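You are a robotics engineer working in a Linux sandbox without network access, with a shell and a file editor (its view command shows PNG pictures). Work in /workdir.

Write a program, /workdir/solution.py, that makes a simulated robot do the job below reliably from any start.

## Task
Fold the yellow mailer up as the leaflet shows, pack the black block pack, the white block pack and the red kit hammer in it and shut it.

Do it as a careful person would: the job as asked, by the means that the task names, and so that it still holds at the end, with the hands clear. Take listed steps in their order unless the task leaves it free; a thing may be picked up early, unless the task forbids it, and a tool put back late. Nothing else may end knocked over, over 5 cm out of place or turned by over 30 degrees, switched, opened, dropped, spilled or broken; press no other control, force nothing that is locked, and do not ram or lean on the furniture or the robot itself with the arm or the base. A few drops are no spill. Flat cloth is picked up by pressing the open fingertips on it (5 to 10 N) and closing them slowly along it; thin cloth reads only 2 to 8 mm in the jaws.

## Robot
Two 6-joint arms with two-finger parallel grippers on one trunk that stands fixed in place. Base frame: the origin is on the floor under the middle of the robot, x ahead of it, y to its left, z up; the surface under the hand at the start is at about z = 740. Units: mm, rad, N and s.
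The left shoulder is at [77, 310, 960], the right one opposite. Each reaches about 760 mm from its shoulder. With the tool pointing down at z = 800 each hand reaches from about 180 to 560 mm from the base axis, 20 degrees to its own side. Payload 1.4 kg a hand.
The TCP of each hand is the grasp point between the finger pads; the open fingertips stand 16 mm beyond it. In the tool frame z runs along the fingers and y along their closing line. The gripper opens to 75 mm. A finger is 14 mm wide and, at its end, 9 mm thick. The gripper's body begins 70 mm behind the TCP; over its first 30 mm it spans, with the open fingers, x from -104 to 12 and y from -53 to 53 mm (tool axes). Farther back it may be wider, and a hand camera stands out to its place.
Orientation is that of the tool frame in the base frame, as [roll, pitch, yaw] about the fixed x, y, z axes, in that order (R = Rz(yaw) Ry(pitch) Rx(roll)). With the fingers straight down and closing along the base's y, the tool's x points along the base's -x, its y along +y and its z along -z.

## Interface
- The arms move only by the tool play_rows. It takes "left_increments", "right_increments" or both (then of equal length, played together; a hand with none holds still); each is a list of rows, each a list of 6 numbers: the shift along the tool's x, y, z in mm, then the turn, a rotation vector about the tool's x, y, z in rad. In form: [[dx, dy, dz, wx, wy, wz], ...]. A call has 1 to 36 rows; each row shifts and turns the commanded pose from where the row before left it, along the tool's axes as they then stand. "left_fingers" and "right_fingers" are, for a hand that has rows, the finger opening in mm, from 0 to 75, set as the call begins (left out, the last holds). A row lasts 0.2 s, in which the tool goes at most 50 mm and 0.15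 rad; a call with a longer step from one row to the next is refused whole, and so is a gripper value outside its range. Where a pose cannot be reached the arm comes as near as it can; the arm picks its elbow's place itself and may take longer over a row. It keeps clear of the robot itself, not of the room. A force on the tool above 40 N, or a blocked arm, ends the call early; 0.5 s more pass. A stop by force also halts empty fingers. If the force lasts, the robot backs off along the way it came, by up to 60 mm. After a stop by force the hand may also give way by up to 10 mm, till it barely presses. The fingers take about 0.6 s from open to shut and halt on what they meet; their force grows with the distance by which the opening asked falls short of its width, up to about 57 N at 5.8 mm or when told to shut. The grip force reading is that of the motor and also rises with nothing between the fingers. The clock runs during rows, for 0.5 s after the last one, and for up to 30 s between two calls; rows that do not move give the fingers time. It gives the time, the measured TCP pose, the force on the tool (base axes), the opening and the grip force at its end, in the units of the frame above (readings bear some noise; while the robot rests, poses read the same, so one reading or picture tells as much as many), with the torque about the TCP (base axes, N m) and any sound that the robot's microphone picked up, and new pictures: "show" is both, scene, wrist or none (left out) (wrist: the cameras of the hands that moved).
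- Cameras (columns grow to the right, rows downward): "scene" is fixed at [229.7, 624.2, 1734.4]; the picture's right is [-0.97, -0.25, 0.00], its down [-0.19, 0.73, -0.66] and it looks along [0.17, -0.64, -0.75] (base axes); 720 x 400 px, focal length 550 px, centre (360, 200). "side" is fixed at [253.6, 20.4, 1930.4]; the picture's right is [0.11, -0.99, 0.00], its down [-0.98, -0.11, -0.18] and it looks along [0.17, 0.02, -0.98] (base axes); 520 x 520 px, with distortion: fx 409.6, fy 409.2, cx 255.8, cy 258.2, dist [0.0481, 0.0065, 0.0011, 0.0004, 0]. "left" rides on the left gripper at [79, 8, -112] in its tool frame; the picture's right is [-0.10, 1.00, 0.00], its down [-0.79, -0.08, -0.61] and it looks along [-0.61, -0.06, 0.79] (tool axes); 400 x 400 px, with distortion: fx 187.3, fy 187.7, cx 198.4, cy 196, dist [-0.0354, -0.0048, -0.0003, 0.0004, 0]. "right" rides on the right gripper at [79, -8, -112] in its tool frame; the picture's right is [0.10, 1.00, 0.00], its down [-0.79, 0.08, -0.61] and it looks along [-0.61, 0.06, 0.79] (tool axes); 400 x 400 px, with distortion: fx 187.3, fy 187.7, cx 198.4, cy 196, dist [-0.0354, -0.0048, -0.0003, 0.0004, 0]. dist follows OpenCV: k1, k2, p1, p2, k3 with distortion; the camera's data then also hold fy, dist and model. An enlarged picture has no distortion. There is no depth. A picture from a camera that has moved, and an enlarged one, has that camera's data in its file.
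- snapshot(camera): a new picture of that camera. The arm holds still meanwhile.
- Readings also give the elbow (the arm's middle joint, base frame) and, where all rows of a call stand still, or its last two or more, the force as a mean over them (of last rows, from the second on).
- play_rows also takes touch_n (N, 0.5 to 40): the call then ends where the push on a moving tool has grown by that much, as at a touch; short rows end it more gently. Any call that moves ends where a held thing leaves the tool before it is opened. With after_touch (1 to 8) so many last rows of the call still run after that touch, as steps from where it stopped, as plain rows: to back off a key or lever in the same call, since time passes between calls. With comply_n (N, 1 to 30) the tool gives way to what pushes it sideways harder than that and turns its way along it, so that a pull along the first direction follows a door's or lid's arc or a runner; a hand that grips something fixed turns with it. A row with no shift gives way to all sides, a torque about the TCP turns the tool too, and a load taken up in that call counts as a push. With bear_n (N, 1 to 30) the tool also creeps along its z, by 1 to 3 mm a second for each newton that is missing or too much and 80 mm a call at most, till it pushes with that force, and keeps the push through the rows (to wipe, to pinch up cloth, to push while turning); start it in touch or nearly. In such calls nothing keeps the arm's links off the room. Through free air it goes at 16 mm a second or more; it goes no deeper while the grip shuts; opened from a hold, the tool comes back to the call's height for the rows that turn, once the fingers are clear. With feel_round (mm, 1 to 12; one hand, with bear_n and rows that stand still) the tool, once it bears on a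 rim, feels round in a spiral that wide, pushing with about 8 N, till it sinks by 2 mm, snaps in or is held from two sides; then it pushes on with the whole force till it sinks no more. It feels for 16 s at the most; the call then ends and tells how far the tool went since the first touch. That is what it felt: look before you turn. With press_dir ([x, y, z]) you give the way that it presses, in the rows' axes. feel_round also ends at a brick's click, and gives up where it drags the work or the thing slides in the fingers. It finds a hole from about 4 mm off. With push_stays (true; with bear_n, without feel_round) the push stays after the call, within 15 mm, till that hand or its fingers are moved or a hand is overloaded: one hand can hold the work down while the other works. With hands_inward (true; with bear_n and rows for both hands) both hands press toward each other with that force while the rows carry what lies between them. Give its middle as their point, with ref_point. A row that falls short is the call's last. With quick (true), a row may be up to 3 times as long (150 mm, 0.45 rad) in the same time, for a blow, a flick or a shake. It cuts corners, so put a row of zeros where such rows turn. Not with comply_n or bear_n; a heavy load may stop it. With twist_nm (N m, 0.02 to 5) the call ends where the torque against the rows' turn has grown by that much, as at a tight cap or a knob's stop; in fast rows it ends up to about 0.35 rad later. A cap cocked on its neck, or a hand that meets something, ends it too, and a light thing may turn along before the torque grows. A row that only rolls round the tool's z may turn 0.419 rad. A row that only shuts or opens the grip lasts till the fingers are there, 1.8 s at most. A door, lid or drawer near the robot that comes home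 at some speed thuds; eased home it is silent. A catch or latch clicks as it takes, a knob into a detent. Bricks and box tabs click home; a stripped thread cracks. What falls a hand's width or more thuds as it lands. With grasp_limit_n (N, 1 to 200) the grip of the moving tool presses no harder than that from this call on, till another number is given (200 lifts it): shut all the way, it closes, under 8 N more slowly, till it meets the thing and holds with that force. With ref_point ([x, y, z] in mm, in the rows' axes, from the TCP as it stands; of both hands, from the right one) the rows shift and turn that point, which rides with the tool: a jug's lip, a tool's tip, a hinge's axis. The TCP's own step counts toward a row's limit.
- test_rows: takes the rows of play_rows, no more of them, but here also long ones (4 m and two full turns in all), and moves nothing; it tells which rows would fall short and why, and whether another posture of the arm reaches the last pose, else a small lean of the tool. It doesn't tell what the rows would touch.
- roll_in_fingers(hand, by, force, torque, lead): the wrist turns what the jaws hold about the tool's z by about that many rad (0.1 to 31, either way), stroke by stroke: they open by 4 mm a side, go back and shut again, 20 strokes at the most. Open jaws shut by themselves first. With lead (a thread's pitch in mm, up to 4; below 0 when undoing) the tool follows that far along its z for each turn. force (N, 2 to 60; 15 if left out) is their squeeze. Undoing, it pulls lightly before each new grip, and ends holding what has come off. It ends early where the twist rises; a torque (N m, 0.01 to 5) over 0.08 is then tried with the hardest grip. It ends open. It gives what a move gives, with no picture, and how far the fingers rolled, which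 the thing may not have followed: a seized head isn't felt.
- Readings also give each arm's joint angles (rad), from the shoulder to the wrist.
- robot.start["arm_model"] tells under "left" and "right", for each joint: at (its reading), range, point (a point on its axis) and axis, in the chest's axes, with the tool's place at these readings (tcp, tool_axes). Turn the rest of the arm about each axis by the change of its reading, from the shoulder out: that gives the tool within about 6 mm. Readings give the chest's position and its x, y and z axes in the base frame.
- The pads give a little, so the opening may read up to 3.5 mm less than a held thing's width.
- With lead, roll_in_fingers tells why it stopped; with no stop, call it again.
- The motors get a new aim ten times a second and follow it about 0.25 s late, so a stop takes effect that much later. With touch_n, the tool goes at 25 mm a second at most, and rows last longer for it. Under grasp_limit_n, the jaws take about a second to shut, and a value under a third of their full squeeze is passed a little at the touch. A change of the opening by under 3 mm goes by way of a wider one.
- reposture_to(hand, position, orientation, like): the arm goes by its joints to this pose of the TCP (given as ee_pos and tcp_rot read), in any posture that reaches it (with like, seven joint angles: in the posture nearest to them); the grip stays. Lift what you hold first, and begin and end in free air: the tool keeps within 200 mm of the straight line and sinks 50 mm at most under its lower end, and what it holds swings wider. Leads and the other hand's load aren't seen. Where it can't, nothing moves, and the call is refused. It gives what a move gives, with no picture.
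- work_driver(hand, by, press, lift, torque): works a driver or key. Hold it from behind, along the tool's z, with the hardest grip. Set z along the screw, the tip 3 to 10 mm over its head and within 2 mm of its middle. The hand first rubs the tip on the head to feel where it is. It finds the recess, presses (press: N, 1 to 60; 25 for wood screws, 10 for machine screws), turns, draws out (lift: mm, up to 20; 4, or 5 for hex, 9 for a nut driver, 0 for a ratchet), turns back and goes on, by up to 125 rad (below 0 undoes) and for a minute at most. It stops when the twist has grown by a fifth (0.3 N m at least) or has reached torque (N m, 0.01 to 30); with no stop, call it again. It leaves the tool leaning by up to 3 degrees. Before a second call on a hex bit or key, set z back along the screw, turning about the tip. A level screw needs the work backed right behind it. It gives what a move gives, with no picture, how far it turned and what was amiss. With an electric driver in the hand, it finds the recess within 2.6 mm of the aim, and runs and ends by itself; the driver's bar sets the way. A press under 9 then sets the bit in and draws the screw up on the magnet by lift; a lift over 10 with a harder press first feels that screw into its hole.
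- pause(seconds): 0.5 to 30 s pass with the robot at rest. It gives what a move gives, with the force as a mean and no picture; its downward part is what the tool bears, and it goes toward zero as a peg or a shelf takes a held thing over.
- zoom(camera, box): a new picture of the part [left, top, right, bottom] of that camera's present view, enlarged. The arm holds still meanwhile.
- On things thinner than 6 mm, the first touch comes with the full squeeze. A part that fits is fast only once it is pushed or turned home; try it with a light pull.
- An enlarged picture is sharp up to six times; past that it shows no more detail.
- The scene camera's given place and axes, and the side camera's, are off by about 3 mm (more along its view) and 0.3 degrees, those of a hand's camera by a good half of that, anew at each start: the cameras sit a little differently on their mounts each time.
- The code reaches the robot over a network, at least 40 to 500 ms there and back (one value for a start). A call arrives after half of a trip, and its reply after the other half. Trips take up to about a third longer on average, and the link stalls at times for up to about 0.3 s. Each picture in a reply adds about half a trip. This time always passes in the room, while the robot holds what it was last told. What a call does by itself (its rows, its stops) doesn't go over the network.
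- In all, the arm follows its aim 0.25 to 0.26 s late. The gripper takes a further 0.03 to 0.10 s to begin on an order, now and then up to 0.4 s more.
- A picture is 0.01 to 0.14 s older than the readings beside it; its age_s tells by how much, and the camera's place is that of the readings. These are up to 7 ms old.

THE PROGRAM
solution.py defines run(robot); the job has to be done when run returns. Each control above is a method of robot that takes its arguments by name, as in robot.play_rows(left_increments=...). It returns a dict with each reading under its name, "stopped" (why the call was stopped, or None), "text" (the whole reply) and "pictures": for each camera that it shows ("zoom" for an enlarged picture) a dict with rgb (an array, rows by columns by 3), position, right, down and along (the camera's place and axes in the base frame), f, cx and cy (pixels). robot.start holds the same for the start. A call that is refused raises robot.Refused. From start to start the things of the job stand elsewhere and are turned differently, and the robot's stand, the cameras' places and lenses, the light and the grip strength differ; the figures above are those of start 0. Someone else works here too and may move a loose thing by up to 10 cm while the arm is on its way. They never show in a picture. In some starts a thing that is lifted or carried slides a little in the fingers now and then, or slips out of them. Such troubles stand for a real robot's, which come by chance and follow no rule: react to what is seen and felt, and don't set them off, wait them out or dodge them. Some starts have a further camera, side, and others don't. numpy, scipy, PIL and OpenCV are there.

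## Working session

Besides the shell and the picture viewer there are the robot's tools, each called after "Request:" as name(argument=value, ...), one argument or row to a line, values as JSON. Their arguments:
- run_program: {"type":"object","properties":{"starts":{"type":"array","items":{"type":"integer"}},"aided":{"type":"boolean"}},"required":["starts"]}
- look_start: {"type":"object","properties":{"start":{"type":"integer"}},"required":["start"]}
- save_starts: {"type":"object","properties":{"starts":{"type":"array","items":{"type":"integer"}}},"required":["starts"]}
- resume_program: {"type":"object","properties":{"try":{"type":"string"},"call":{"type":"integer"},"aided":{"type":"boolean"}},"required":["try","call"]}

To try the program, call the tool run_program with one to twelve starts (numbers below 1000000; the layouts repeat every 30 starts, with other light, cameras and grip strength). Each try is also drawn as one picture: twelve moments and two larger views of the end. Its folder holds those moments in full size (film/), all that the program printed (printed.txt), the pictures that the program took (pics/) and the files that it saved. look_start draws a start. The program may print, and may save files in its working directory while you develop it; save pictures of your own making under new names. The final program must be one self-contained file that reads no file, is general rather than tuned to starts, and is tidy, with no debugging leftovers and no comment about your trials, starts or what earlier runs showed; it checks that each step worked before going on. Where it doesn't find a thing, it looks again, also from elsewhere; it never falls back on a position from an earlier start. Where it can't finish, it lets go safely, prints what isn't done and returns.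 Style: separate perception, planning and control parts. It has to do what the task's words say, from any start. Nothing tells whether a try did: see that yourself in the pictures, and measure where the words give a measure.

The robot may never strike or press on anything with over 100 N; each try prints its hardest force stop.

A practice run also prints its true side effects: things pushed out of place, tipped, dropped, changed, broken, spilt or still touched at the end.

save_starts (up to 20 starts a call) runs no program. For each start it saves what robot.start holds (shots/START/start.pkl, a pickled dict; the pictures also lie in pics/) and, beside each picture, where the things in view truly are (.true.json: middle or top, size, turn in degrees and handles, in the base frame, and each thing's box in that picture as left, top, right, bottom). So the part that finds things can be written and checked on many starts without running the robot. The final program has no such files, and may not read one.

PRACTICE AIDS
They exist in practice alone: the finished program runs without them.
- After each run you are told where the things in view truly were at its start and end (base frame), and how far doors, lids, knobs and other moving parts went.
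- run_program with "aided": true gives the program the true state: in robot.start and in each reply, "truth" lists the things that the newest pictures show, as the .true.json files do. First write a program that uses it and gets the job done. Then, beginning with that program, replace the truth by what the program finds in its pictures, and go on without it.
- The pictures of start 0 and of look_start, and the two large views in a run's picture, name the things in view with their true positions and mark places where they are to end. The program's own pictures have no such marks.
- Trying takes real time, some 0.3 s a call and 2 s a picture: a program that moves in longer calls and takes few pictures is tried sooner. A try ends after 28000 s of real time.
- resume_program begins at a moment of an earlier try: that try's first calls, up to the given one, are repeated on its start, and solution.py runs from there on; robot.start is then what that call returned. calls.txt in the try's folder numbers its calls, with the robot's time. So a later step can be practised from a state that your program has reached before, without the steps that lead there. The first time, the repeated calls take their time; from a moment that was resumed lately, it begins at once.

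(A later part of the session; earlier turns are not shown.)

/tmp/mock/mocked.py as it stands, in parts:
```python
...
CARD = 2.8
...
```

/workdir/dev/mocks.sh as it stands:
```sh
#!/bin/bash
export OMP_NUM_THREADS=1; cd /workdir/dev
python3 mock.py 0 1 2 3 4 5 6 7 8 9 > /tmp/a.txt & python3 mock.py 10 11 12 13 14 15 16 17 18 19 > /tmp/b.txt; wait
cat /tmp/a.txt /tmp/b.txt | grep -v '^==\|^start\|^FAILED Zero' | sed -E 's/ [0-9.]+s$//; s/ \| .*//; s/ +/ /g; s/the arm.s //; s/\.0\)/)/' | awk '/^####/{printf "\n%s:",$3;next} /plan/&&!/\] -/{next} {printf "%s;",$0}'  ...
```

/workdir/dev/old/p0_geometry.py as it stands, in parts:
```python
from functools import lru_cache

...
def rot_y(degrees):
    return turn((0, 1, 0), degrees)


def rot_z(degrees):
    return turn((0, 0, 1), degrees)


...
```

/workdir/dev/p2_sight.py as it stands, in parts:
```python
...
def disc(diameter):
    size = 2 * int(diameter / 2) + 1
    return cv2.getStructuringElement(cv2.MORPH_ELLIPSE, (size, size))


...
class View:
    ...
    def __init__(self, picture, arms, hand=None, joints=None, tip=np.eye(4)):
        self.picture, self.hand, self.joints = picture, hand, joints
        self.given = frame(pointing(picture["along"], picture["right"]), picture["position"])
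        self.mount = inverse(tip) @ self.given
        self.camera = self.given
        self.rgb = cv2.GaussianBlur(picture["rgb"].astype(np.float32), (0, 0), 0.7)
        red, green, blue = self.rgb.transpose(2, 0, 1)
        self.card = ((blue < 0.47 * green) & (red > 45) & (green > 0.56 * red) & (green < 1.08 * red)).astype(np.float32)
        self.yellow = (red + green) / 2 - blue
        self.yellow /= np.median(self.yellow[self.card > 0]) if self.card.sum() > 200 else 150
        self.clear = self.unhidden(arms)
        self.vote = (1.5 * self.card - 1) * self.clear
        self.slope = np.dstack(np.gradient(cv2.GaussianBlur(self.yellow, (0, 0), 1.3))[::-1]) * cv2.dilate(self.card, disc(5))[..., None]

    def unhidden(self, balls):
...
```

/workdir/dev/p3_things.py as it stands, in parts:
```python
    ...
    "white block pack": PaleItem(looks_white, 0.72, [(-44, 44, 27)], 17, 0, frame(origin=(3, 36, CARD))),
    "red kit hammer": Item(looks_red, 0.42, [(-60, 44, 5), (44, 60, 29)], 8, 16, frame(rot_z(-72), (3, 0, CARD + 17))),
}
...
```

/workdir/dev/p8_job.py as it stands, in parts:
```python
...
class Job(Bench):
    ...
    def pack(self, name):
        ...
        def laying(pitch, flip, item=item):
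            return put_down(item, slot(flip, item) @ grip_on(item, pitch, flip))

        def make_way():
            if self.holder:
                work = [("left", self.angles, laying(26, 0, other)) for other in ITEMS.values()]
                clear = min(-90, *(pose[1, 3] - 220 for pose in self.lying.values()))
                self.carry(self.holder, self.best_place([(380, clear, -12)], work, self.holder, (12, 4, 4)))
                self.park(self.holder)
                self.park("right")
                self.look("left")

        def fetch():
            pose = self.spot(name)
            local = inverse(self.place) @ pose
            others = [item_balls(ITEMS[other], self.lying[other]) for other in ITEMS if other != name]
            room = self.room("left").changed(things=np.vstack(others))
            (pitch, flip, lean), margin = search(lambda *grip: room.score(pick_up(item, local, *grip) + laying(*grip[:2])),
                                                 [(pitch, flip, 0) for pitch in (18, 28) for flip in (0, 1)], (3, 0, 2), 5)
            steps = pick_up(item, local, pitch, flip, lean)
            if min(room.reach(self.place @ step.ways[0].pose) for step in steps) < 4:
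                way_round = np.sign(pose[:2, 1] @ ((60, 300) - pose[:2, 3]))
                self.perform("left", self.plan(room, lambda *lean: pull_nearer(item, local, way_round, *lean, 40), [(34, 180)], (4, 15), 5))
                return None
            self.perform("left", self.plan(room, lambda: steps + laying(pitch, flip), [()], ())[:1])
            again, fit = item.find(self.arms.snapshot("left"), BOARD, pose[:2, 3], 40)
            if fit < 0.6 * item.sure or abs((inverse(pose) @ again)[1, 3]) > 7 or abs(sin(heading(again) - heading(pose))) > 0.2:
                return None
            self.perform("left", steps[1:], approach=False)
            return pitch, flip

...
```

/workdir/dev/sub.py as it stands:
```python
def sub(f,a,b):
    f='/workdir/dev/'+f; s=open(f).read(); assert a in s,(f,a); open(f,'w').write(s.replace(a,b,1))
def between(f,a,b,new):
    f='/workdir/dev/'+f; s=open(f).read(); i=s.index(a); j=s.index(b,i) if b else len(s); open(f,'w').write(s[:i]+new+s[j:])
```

```bash
cd /workdir/dev && python3 - <<'E'
from sub import *
sub('p3_things.py','rot_z(-72), (3, 0, CARD + 17)','rot_y(-15) @ rot_z(-90), (5, 0, CARD + 22)')
f='p8_job.py'
sub(f,'laying(26, 0, other)','laying(30, 0, other)')
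sub(f,'(380, clear, -12)','(380, clear, -18)')
sub(f,'for pitch in (18, 28)','for pitch in (18, 31)')
f='p2_sight.py'
sub(f,'''        self.vote = (1.5 * self.card - 1) * self.clear
        self.slope = np.dstack(np.gradient(cv2.GaussianBlur(self.yellow, (0, 0), 1.3))[::-1]) * cv2.dilate(self.card, disc(5))[..., None]
''','''
    @cached_property
    def vote(self):
        return (1.5 * self.card - 1) * self.clear

    @cached_property
    def slope(self):
        """How the yellow changes along rows and columns, near the card."""
        return np.dstack(np.gradient(cv2.GaussianBlur(self.yellow, (0, 0), 1.3))[::-1]) * cv2.dilate(self.card, disc(5))[..., None]
''')
sub('p0_geometry.py','import lru_cache','import cached_property, lru_cache')
E
free -m | head -2; cat /sys/fs/cgroup/memory.max; time LAST=12 ./mocks.sh 330 | sed -E 's/ place \([-0-9,]*\) slide [0-9]+;//g'
```

```text
               total        used        free      shared  buff/cache   available
Mem:            3991         353        3544          13         313        3638

0: place (335,-255,-8) slide 33 ; place (406,-268,27) slide 16 0 softness@span; place (400,-247,-10) slide 37 ; plan r [100. 40. 100. 126. 54. 92.] -1 right wing@back; place (400,-247,-10) slide 26 ; plan l [100. 58. 100. 126. 54. 92.] -1 left wing@back; place (400,-142,-11) slide 53 3 left top@tip; place (380,-147,-18) slide 57
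1: place (402,-228,32) slide 2 0 softness@span; place (400,-231,-10) slide 11 ; plan r [ 96. 38. 100. 126. 54. 92.] -1 right wing@back; place (400,-235,-10) slide 10 ; plan l [ 94. 58. 150. 134. 48. 90.] -7 left front ear@push;TROUBLE the left hand has no room for 'push' because of left front ear;
2: place (405,-235,28) slide 19 0 softness@span; place (400,-227,-10) slide 10 ; plan r [ 96. 38. 100. 126. 54. 92.] -1 right wing@back; place (400,-227,-10) slide 10 ; plan l [ 96. 66. 90. 126. 54. 92.] -1 left wing@back; place (400,-142,-11) slide 26 3 left top@tip; place (380,-90,-18) slide 55 ; place (396,-34,-4) slide 45 3 
3: place (401,-203,31) slide 5 0 softness@span; place (400,-247,-10) slide 16 ; plan r [100. 40. 100. 126. 54. 92.] -1 right wing@back; place (400,-247,-10) slide 16 ; plan l [ 96. 70. 110. 126. 54. 92.] -1 left wing@back; place (400,-142,-11) slide 28 3 left top@tip; place (380,-90,-18) slide 42 ; place (400,-42,-4) slide 6 3 t
4: place (405,-235,28) slide 21 0 softness@span; place (400,-247,-10) slide 33 ; plan r [100. 40. 100. 126. 54. 92.] -1 right wing@back; place (400,-247,-10) slide 26 ; plan l [ 96. 70. 90. 126. 54. 92.] -1 left wing@back; place (400,-142,-11) slide 53 3 left top@tip; place (380,-90,-18) slide 32 ; place (392,-66,-7) slide 12 3 
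5: place (335,-255,-25) slide 17 ; place (402,-272,27) slide 15 -1 clutter@swing; place (340,-250,16) slide 10 ; place (405,-219,30) slide 17 0 softness@span; place (376,-271,-10) slide -3 3 reach@tip; plan r [100. 40. 100. 126. 54. 92.] -1 right wing@back; place (392,-255,-10) slide 11 2 clutter@over; plan l [ 96. 62. 110. 126.
6: place (335,-255,-9) slide 20 ; place (401,-219,31) slide 3 0 softness@span; place (400,-247,-10) slide 49 ; plan r [100. 40. 100. 126. 54. 92.] -1 right wing@back; place (400,-247,-10) slide 26 ; plan l [ 96. 70. 110. 126. 54. 92.] -1 left wing@back; place (400,-142,-11) slide 53 3 left top@tip; place (380,-90,-18) slide 55 ;
7: place (410,-256,28) slide 16 0 softness@span; place (408,-255,-10) slide -6 1 reach@roll; plan r [100. 34. 110. 126. 54. 90.] -1 right front ear@back; place (404,-255,-12) slide -4 2 clutter@over; plan l [104. 42. 30. 170. 14. 80.] -10 reach@back;TROUBLE the left hand has no room for 'back' because of reach;
8: place (377,-243,29) slide -25 -21 the robot@over; place (317,-218,10) slide 7 ; REACH r 20 2; place (406,-276,28) slide -20 0 clutter@span; REACH r 41 1; REACH r 42 2; place (400,-247,-12) slide -24 2 clutter@over; plan r [ 88. 22. 85. 126. 68. 90.] -9 clutter@push;TROUBLE the right hand has no room for 'push' because of clut
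9: place (405,-219,28) slide 6 0 softness@span; place (408,-231,-10) slide 11 ; plan r [116. -19. 20. 74. 30. 0.] -4 clutter@over;TROUBLE the right hand has no room for 'over' because of clutter;
10: place (335,-255,-6) slide 13 ; place (406,-264,28) slide 17 0 softness@span; place (400,-247,-10) slide 39 ; plan r [100. 40. 100. 126. 54. 92.] -1 right wing@back; place (400,-247,-10) slide 26 ; plan l [ 96. 66. 110. 126. 54. 92.] -1 left wing@back; place (400,-142,-11) slide 53 3 left top@tip; place (380,-90,-18) slide 29
11: place (402,-260,28) slide 6 -4 clutter@down; place (328,-250,16) slide 6 ; place (405,-219,30) slide 7 0 softness@span; place (408,-271,-12) slide -19 -12 reach@roll; plan r [100. 34. 110. 126. 54. 90.] -1 right front ear@back; place (412,-255,-11) slide -4 -1 reach@roll; plan l [108. 34. 30. 170. 15. 80.] -10 the other arm@
12: place (351,-263,-38) slide -15 -10 reach@swing; place (410,-290,28) slide -11 -6 reach@swing; place (372,-250,16) slide -12 ; place (405,-235,28) slide 49 0 softness@span; place (400,-247,-10) slide 15 ; plan r [100. 40. 100. 126. 54. 92.] -1 right wing@back; place (400,-247,-10) slide 15 ; plan l [ 96. 70. 110. 126. 54. 92.
13: place (401,-203,30) slide 3 1 softness@span; place (400,-247,-10) slide 54 ; plan r [100. 40. 100. 126. 54. 92.] -1 right wing@back; place (400,-247,-10) slide 26 ; plan l [ 96. 70. 110. 126. 54. 92.] -1 left wing@back; place (400,-142,-11) slide 53 3 left top@tip; place (380,-90,-18) slide 55 ; place (396,-34,-4) slide 57 3
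14: place (335,-255,-14) slide 33 ; place (405,-239,28) slide 21 0 softness@span; place (400,-247,-10) slide 54 ; plan r [100. 40. 100. 126. 54. 92.] -1 right wing@back; place (400,-247,-10) slide 26 ; plan l [ 96. 70. 110. 126. 54. 92.] -1 left wing@back; place (400,-142,-11) slide 53 3 left top@tip; place (380,-90,-18) slide 5
15: place (327,-279,-35) slide 28 ; place (405,-235,28) slide 20 0 softness@span; place (400,-247,-10) slide 54 ; plan r [100. 40. 100. 126. 54. 92.] -1 right wing@back; place (400,-247,-10) slide 26 ; plan l [ 96. 70. 110. 126. 54. 92.] -1 left wing@back; place (400,-142,-11) slide 53 3 left top@tip; place (380,-90,-18) slide 5
16: place (331,-239,-16) slide 7 ; place (401,-215,33) slide 1 0 softness@span; place (400,-247,-10) slide 30 ; plan r [100. 40. 100. 126. 54. 92.] -1 right wing@back; place (400,-247,-10) slide 26 ; plan l [ 96. 70. 110. 126. 54. 92.] -1 left wing@back; place (400,-142,-11) slide 48 3 left top@tip; place (380,-90,-18) slide 55 
17: place (406,-260,28) slide 5 0 softness@span; place (400,-247,-10) slide 42 ; plan r [100. 40. 100. 126. 54. 92.] -1 right wing@back; place (400,-247,-10) slide 26 ; plan l [ 98. 64. 110. 126. 54. 92.] -1 left wing@back; place (400,-142,-11) slide 53 3 left top@tip; place (380,-108,-18) slide 57 ; place (372,-38,-3) slide 11 
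18: place (315,-263,-36) slide 9 ; place (405,-195,25) slide 2 1 softness@span; place (400,-247,-10) slide 40 ; plan r [100. 40. 100. 126. 54. 92.] -1 right wing@back; place (400,-247,-10) slide 26 ; plan l [ 96. 70. 110. 126. 54. 92.] -1 left wing@back; place (400,-142,-11) slide 53 3 left top@tip; place (380,-90,-18) slide 55 
19: place (386,-236,34) slide -15 -11 the robot@close; place (340,-250,16) slide 8 ; place (405,-235,28) slide 29 0 softness@span; place (400,-247,-10) slide 20 ; plan r [100. 40. 100. 126. 54. 92.] -1 right wing@back; place (400,-247,-10) slide 20 ; plan l [ 96. 70. 110. 126. 54. 92.] -1 left wing@back; place (400,-142,-11) slicat: /sys/fs/cgroup/memory.max: No such file or directory

real	6m33.824s
user	11m34.426s
sys	0m6.857s
```

```bash
cd /workdir/dev; ls -la; wc -l p[0-9]_*.py x_dev.py; cat mk.sh; cat mocks.sh
```

```text
total 360
drwxr-xr-x 4 agent agent   4096 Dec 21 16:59 .
drwxr-xr-x 7 agent agent   4096 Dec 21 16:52 ..
drwxr-xr-x 2 agent agent   4096 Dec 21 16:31 __pycache__
-rw-r--r-- 1 agent agent   1434 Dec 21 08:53 base0.py
-rw-r--r-- 1 agent agent 135367 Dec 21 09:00 calib1.pkl
-rw-r--r-- 1 agent agent   1781 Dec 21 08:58 calib1.py
-rw-r--r-- 1 agent agent   1357 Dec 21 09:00 calib2.py
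-rw-r--r-- 1 agent agent   1309 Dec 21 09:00 calib3.py
-rw-r--r-- 1 agent agent   1512 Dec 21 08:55 cam.py
-rw-r--r-- 1 agent agent   4627 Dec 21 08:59 geo.py
-rwxr-xr-x 1 agent agent     74 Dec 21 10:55 mk.sh
-rw-r--r-- 1 agent agent   3452 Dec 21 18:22 mock.py
-rwxr-xr-x 1 agent agent    410 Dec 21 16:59 mocks.sh
-rw-r--r-- 1 agent agent    690 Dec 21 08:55 mont.py
drwxr-xr-x 2 agent agent   4096 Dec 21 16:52 old
-rw-r--r-- 1 agent agent  10208 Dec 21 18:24 p0_geometry.py
-rw-r--r-- 1 agent agent   4115 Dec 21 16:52 p1_card.py
-rw-r--r-- 1 agent agent  20227 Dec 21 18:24 p2_sight.py
-rw-r--r-- 1 agent agent   7761 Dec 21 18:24 p3_things.py
-rw-r--r-- 1 agent agent  14101 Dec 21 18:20 p4_room.py
-rw-r--r-- 1 agent agent  28468 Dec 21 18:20 p5_moves.py
-rw-r--r-- 1 agent agent   7212 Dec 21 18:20 p6_arms.py
-rw-r--r-- 1 agent agent   8588 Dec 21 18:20 p7_bench.py
-rw-r--r-- 1 agent agent  18815 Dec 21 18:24 p8_job.py
-rw-r--r-- 1 agent agent   1655 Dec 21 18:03 planx.py
-rwxr-xr-x 1 agent agent    268 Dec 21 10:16 show.sh
-rw-r--r-- 1 agent agent    265 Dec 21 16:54 sub.py
-rw-r--r-- 1 agent agent   8025 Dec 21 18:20 x_dev.py
-rw-r--r-- 1 agent agent  10562 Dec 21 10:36 x_exp.py
   274 p0_geometry.py
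    94 p1_card.py
   375 p2_sight.py
   149 p3_things.py
   271 p4_room.py
   511 p5_moves.py
   138 p6_arms.py
   166 p7_bench.py
   388 p8_job.py
   112 x_dev.py
  2478 total
#!/bin/bash
cd /workdir; cat dev/p[0-9]_*.py dev/x_dev.py - > solution.py
#!/bin/bash
export OMP_NUM_THREADS=1; cd /workdir/dev
python3 mock.py 0 1 2 3 4 5 6 7 8 9 > /tmp/a.txt & python3 mock.py 10 11 12 13 14 15 16 17 18 19 > /tmp/b.txt; wait
cat /tmp/a.txt /tmp/b.txt | grep -v '^==\|^start\|^FAILED Zero' | sed -E 's/ [0-9.]+s$//; s/ \| .*//; s/ +/ /g; s/the arm.s //; s/\.0\)/)/' | awk '/^####/{printf "\n%s:",$3;next} /plan/&&!/\] -/{next} {printf "%s;",$0}' | cut -c1-${1:-420}
```

```bash
cd /workdir/dev; cat p8_job.py
```

```text
# ---------------------------------------------------------------- the job

class Unfinished(Exception):
    """A part of the job that could not be done."""


class Job(Bench):
    """The leaflet's steps, then the packing, then the lid. Each step is measured, and tried again if it falls short."""

    post = None
    low = 24

    def stages(self):
        return {
            "finding the mailer": self.survey,
            "bringing the blank into reach": self.fetch_blank,
            "folding up the front wall": self.fold_front_wall,
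            "folding up the back wall": self.fold_back_wall,
            **{f"folding the {side} ears in": partial(self.fold_ears, side) for side in ("right", "left")},
            **{f"rolling the {side} wall into its slots": partial(self.fold_flap, side) for side in ("left", "right")},
            **{"packing the " + name: partial(self.pack, name) for name in ITEMS},
            "folding the lid's wings and tuck": self.fold_lid,
            "shutting the lid": self.shut,
        }

    def achieve(self, done, action, hand, tries=6):
        """Act until the goal is met; `hand` looks at the outcome each time."""
        for _ in range(tries):
            if done():
                return
            try:
                action()
                self.look(hand)
            except Trouble as trouble:
                self.recover(trouble, hand)
        if not done():
            raise Unfinished

    def recover(self, trouble, hand):
        print("Trouble:", trouble)
        self.withdraw()
        try:
            self.look(hand, 3)
        except Trouble:
            self.park(hand)
            self.look(OTHER[hand], 3)

    def fold(self, name, least, action, hand):
        self.achieve(lambda: self.angles[name] >= least, action, hand)

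    def rooms_at(self, place, work, carrier=None):
        """The room left to the card on its way to a place, and to the hands in their work there."""
        grip = self.stance(carrier).pose if carrier else None
        margins = [margin for hand, angles, steps in work
                   for margin in self.room(hand).changed(place=place, arm=NO_BALLS, angles=angles).margins(steps)]
        return [room for room, *_ in margins] + [self.room(carrier or "right").sliding(place, grip)]

    def best_place(self, seeds, work, carrier=None, strides=(16, 16, 4)):
        """A place near one of the seeds where the card stands free and there is room for the hands' work."""
        def score(*values):
            astray = np.linalg.norm((np.array(seeds) - values) * (1, 0.5, 5), axis=1).min()
            return min(soft_least(self.rooms_at(table_place(*values), work, carrier)), 4) - 0.04 * astray

        return table_place(*search(score, seeds, strides, 4, rounds=3)[0])

    def survey(self):
        """Find the blank, learn the arms' errors from pictures of it, and map what else is on the table."""
        views = list(self.first_views)
        for hand, stations in (("right", (15, -30)), ("left", (15, 45))):
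            for swing in stations:
                self.arms.glide(hand, [station(hand, swing, 320, 1030, 18)])
                views.append(self.arms.snapshot(hand))
            self.arms.glide(hand, [PARK[hand]])
        self.sight.find_blank(views, 240, 60)
        over_board = views[-2:]
        self.clutter = Clutter(views, self.place)
        for hand in ("right", "left"):
            for pose in varied_views(self.room(hand), self.mounts[hand], 13):
                with suppress(Trouble):
                    views.append(self.picture_from(hand, pose))
                    self.sight.learn(views[-1])
            self.park(hand)
        self.sight.anchor()
        for view in views:
            self.sight.aim_camera(view)
        self.clutter = Clutter(views, self.place)
        for name, item in ITEMS.items():
            self.lying[name] = max((item.find(view, BOARD, (470, 200), 230) for view in over_board), key=lambda found: found[1])[0]

    def span_ear(self, angles, side=-15):
        return span(dict(angles, **{BACK_EAR: 0}), BACK_EAR, -35, side, 1, 62)

    def stand_ear(self, angles, side=-15):
        return stand_up(angles, BACK_EAR, -28, side, 1, 0.5, 20)

    def wall_work(self):
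        """The main steps of folding both walls, for judging a place."""
        flat = dict(self.angles, **{BACK_EAR: 45, "back": min(self.angles["back"], 32)})
        lifted, stood, raised = (dict(flat, front=angle) for angle in (16, 48, 84))
        return [("right", flat, span(dict(flat, front=0), "front", 30, -15, -1, 42)[1:4]),
                ("right", lifted, stand_up(lifted, "front", 30, 15, 1, 3)),
                ("left", stood, raise_front_wall(stood, -50, 35, -1)[1:-1]),
                ("left", raised, raise_back_wall(raised, 26)[1:-2])]

    def fetch_blank(self):
        """Bring the blank to where the left hand can swing both walls: by a fingertip first, then by an ear."""
        def ear_work():
            raised = dict(self.angles, **{BACK_EAR: 26})
            return [("right", self.angles, self.span_ear(self.angles)), ("right", raised, self.stand_ear(raised))]

        def lift_ear():
            if min(self.rooms_at(self.place, ear_work())[:-1]) < 4:
                yaw = heading(self.place)
                target = self.best_place([(*self.place[:2, 3], yaw), (335, -255, yaw)], ear_work(), strides=(16, 16, 0))
                shift = apply(inverse(self.place), target[:3, 3])
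                self.attempt("right", lambda tilt: drag(shift, self.place[:3, :3].T @ rot_y(-tilt) @ DOWN), [(0,)], (5,))
                self.sight.place = target
                self.look("right")
            self.attempt("right", partial(self.span_ear, self.angles), [(-15,)], (6,))

        def carry_by_ear():
            self.attempt("right", partial(self.stand_ear, self.angles), [(-15,)], (8,))
            target = self.best_place(WALL_PLACES, self.wall_work(), "right")
            if min(self.rooms_at(target, self.wall_work(), "right")) < 0:
                ready = dict(self.angles, **{BACK_EAR: 48})
                target = self.best_place([(340, -250, 16), (325, -230, 10)], [("left", ready, lift_back_wall(ready, 20))], "right")
            self.carry("right", target)
            self.release("right")
            self.expect({BACK_EAR: 49})
            self.park("right")

        def carry_by_wall():
            self.attempt("left", partial(lift_back_wall, self.angles), [(20,)], (6,), 6)
            self.carry("left", self.best_place(WALL_PLACES, self.wall_work(), "left"))
            self.release("left")
            self.expect({"back": 29, BACK_EAR: 39})

        def in_reach():
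            return min(self.rooms_at(self.place, self.wall_work())[:-1]) > -4

        self.fold(BACK_EAR, 14, lift_ear, "right")
        self.fold(BACK_EAR, 36, carry_by_ear, "left")
        self.achieve(in_reach, carry_by_wall, "left")

    def fold_front_wall(self):
        def lift():
            self.park("left")
            self.attempt("right", lambda along, side: span(dict(self.angles, front=0), "front", along, side, -1, 42, 5), [(45, -15)], (5, 6))
            self.expect({"front": 18})

        def stand():
            self.park("left")
            self.attempt("right", lambda along, side: stand_up(self.angles, "front", along, side, 1, 3), [(45, 15)], (5, 6))
            self.release("right")
            self.expect({"front": 49})
            self.park("right")

        def swing_over():
            self.attempt("left", lambda along, side: raise_front_wall(self.angles, along, side, -1), [(-50, 35)], (6, 5), 6)
            self.release("left")
            self.expect({"front": 86, "left front ear": -13, "right front ear": -13})

        self.fold("front", 9, lift, "right")
        self.fold("front", 36, stand, "left")
        self.fold("front", 72, swing_over, "left")

    def fold_back_wall(self):
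        def swing_over():
            angles = self.angles
            steps = self.plan(self.room("left").changed(arm=NO_BALLS), partial(raise_back_wall, angles), [(26,)], (4,), 6)
            *there, further, ease, home = steps
            right = self.room("right").changed(arm=swept("left", self.place, there))
            pin = self.plan(right, lambda u, v, *lean: staying(press_on(angles, (u, v, CARD), leaning(*lean), 50, 9), there),
                            [(0, -215, -138, 20, 0)], (10, 10, 16, 8, 20))
            self.perform("right", pin[:-1])
            self.perform("left", there)
            self.lift_off("right")
            folded = self.angles
            over, touch, lean, off = self.plan(self.room("right"), lambda *lean: lean_on_wall(folded, leaning(*lean)),
                                               [(-110, 20, roll) for roll in (0, 90, -90, 180)], (16, 8, 20), 6)
            self.perform("right", [over, touch])
            self.play(right=lean, left=further)
            self.play(right=off, left=ease)
            self.expect({"lid": 0})
            self.park("right")
            self.perform("left", [home], approach=False)
            self.release("left")
            self.expect({"back": 89, "lid": 0, "right back ear": -22})
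            self.worked.update(("left wing", "right wing"))

        self.fold("back", 77, swing_over, "left")

    def take_to(self, holder, seed, work, to):
        """Have a hand hold the box at a place near the seed that suits the other hand's work."""
        if self.holder != holder or self.post != seed:
            self.hold(holder, to)
            target = self.best_place([seed], work(), holder)
            if max(gap(self.place, target) / np.array([6, 2])) > 1:
                self.carry(holder, target)
            self.post = seed
            self.look(OTHER[holder])

    def hold_for(self, side):
        """Have the other hand hold the box while this side is worked on, at a place that suits the next flap to roll."""
        flap = "right" if self.sight.locked else "left"

        def work():
            ready = dict(self.angles, **{f"{flap} {end} ear": 85 for end in ("front", "back")})
            held = hold_front_wall(ready, OTHER[flap], 88)[-1].ways[-1].pose
            return [(flap, ready, roll_wall(ready, flap, 0, 24, -8)),
                    (OTHER[flap], ready, [Step("tip", [Way(held), Way(tipping(flap) @ held)], None, 3, touch=("front",))])]

        self.take_to(OTHER[side], FLAP_PLACES[flap], work, 88 if flap == "left" else 91)

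    def fold_ears(self, side):
        s = SIGN[side]

        def push(name):
            def steps(a, b, c, d, e, f):
                return push_round(self.angles, name, (s * a, b, s * c), (s * d, e, s * f), most, 48, self.low if "back" in name else 24, SETTING)

            self.hold_for(side)
            most = 146 if "back" in name or self.angles[name] > 50 else 138
            self.attempt(side, steps, EAR_SEEDS, (16, 8, 20) * 2, 6)
            self.expect({name: 84})

        for name in (f"{side} front ear", f"{side} back ear"):
            self.fold(name, 76, partial(push, name), side)

    def fold_flap(self, side):
        """Roll one side's flap over its ears, and press the tabs home."""
        s, holder = SIGN[side], OTHER[side]
        flap = [f"{side} {part}" for part in ("outer", "top", "inner")]
        self.arms.heard = ""

        def right_wall(least):
            if self.angles["back"] < least:
                self.attempt(side, lambda a, b, c: right_back_wall(self.angles, side, leaning(s * a, b, s * c)),
                             [(90, 43, 70), (98, 80, 80)], (16, 8, 20), 3)
                self.expect({"back": 86})

        def roll():
            self.hold_for(side)
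            self.fold_ears(side)
            right_wall(81)
            steps = self.plan(self.room(side), partial(roll_wall, self.angles, side), [(0, 24, -8)], (0, 4, 0), 3)
            level = self.stance(holder)
            self.play(**{holder: Step("tip", [Way(level.pose), Way(tipping(side) @ level.pose)], pace=6, holds=ON_CARD)})
            self.perform(side, steps[:2])
            self.play(**{holder: Step("level", [Way(level.pose), level], pace=6, holds=ON_CARD)})
            self.perform(side, steps[2:], approach=False)
            listen()

        def latch():
            self.hold_for(side)
            right_wall(87)
            self.attempt(side, lambda tilt: press_rim(self.angles, side, tilt, -10), [(28,)], (4,), 3)
            listen()

        def listen():
            if self.arms.heard.count("click") >= 2:
                locked = {f"{side} front ear": 90, f"{side} back ear": 90, **dict(zip(flap, (90, 84, 96)))}
                self.expect(locked)
                self.sight.locked = self.sight.locked | set(locked)
            return flap[0] in self.sight.locked

        def rolled():
            return self.angles[flap[0]] > 75 and sum(self.angles[name] for name in flap) > 240

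        self.achieve(listen, lambda: latch() if rolled() else roll(), side)

    def pack(self, name):
        """Pick an item up with the left hand and lay it in the box."""
        item = ITEMS[name]

        def slot(flip, item=item):
            return item.slot @ frame(rot_z(180 * flip))

        def laying(pitch, flip, item=item):
            return put_down(item, slot(flip, item) @ grip_on(item, pitch, flip))

        def make_way():
            if self.holder:
                work = [("left", self.angles, laying(30, 0, other)) for other in ITEMS.values()]
                clear = min(-90, *(pose[1, 3] - 220 for pose in self.lying.values()))
                self.carry(self.holder, self.best_place([(380, clear, -18)], work, self.holder, (12, 4, 4)))
                self.park(self.holder)
                self.park("right")
                self.look("left")

        def fetch():
            pose = self.spot(name)
            local = inverse(self.place) @ pose
            others = [item_balls(ITEMS[other], self.lying[other]) for other in ITEMS if other != name]
            room = self.room("left").changed(things=np.vstack(others))
            (pitch, flip, lean), margin = search(lambda *grip: room.score(pick_up(item, local, *grip) + laying(*grip[:2])),
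                                                 [(pitch, flip, 0) for pitch in (18, 31) for flip in (0, 1)], (3, 0, 2), 5)
            steps = pick_up(item, local, pitch, flip, lean)
            if min(room.reach(self.place @ step.ways[0].pose) for step in steps) < 4:
                way_round = np.sign(pose[:2, 1] @ ((60, 300) - pose[:2, 3]))
                self.perform("left", self.plan(room, lambda *lean: pull_nearer(item, local, way_round, *lean, 40), [(34, 180)], (4, 15), 5))
                return None
            self.perform("left", self.plan(room, lambda: steps + laying(pitch, flip), [()], ())[:1])
            again, fit = item.find(self.arms.snapshot("left"), BOARD, pose[:2, 3], 40)
            if fit < 0.6 * item.sure or abs((inverse(pose) @ again)[1, 3]) > 7 or abs(sin(heading(again) - heading(pose))) > 0.2:
                return None
            self.perform("left", steps[1:], approach=False)
            return pitch, flip

        def lay(pitch, flip):
            grip = grip_on(item, pitch, flip)
            over = self.place @ laying(pitch, flip)[0].ways[0].pose
            self.go("left", over, cargo=item_balls(item, inverse(grip)))
            held = self.arms.tip("left") @ inverse(grip)
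            seen, fit = item.find(self.arms.snapshot("left"), held[2, 3], held[:2, 3], 25)
            slid = (inverse(held) @ seen)[0, 3] * (fit > 0.6 * item.sure)
            self.perform("left", put_down(item, slot(flip) @ shifted(grip, (-slid, 0, 0))), approach=False)

        def transfer():
            make_way()
            grip = fetch()
            if grip:
                lay(*grip)
                self.lying[name] = self.place @ slot(grip[1])

        def packed():
            if np.linalg.norm((self.lying[name] - self.place)[:2, 3]) > 100:
                return False
            level = TABLE + item.slot[2, 3]
            pose, fit = item.find(self.view_over((*self.place[:2, 3], level)), level, self.place[:2, 3], 80)
            return fit > 0.7 * item.sure and (abs(apply(inverse(self.place) @ pose, item.outline)[:, :2]) < (68, 102)).all()

        self.achieve(packed, transfer, "left")

    def fold_lid(self):
        def wing_steps(angles, side, lean=70, pitch=0):
            return fold_wing(angles, side, lean, pitch, 65)

        def hold(side):
            self.take_to(OTHER[side], (400, -90, 0), lambda: [(side, self.angles, wing_steps(self.angles, side, 64))], 91)

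        def wing(side):
            hold(side)
            self.attempt(side, partial(wing_steps, self.angles, side), [(70, 0), (59, 2)], (8, 10), 3)

        def tuck():
            hold("left")
            to = max(28, self.angles["tuck"] + 6)
            self.attempt("left", lambda side: crease_tuck(self.angles, 65, side, 1, 88, -10, to), [(-30,)], (6,), 4)

        for side in ("right", "left"):
            self.fold(f"{side} wing", 88, partial(wing, side), side)
        self.fold("tuck", 42, tuck, "left")

    def shut(self):
        def lead_in():
            if self.holder:
                self.carry(self.holder, table_place(395, -95, 0))
                self.park(self.holder)
                self.look("left")
            angles = dict(self.angles, back=90.5)
            left = self.plan(self.room("left").changed(arm=NO_BALLS), lambda *lean: push_tuck(angles, lean[:3], lean[3:], 0),
                             [(104, 43, -110, 160, 30, -80)], (16, 8, 20) * 2, 5)
            right = self.plan(self.room("right").changed(arm=swept("left", self.place, left[2:])),
                              lambda *lean: steady_lid(angles, leaning(*lean), 0), [(-82, 47, -80), (-74, 37, 0)], (16, 8, 20), 6)
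            self.perform("left", left[:1])
            self.steer("left", lambda state: -UP, (-0.5, 3), left=left[1])
            self.perform("right", right[:2])
            extra = 0
            for index in (2, 3):
                extra = self.steer("right", lambda state: crease_frames(state)["lid"][:3, 2], (-2, 4), extra, left=left[index], right=right[index])
            self.play(left=left[4], right=right[4])
            self.lift_off("right")
            self.park("right")

        def press():
            self.attempt("left", lambda *lean: press_lid(self.angles, leaning(*lean), 0), [(130, 25, 90), (130, 25, -90)], (16, 8, 20), 6)

        self.fold("lid", 58, lead_in, "left")
        self.fold("lid", 86, press, "left")


FLAP_PLACES = {"left": (400, -255, -10), "right": (400, -150, -10)}
WALL_PLACES = [(410, -260, 28), (410, -290, 28), (405, -235, 28)]
EAR_SEEDS = [(100, 30, 180, 90, 45, 180), (100, 5, 0, 74, 30, 0), (104, 42, 90, 134, 56, 90), (116, 34, 30, 174, 18, 80),
             (72, 46, 75, 144, 56, 110)]
```

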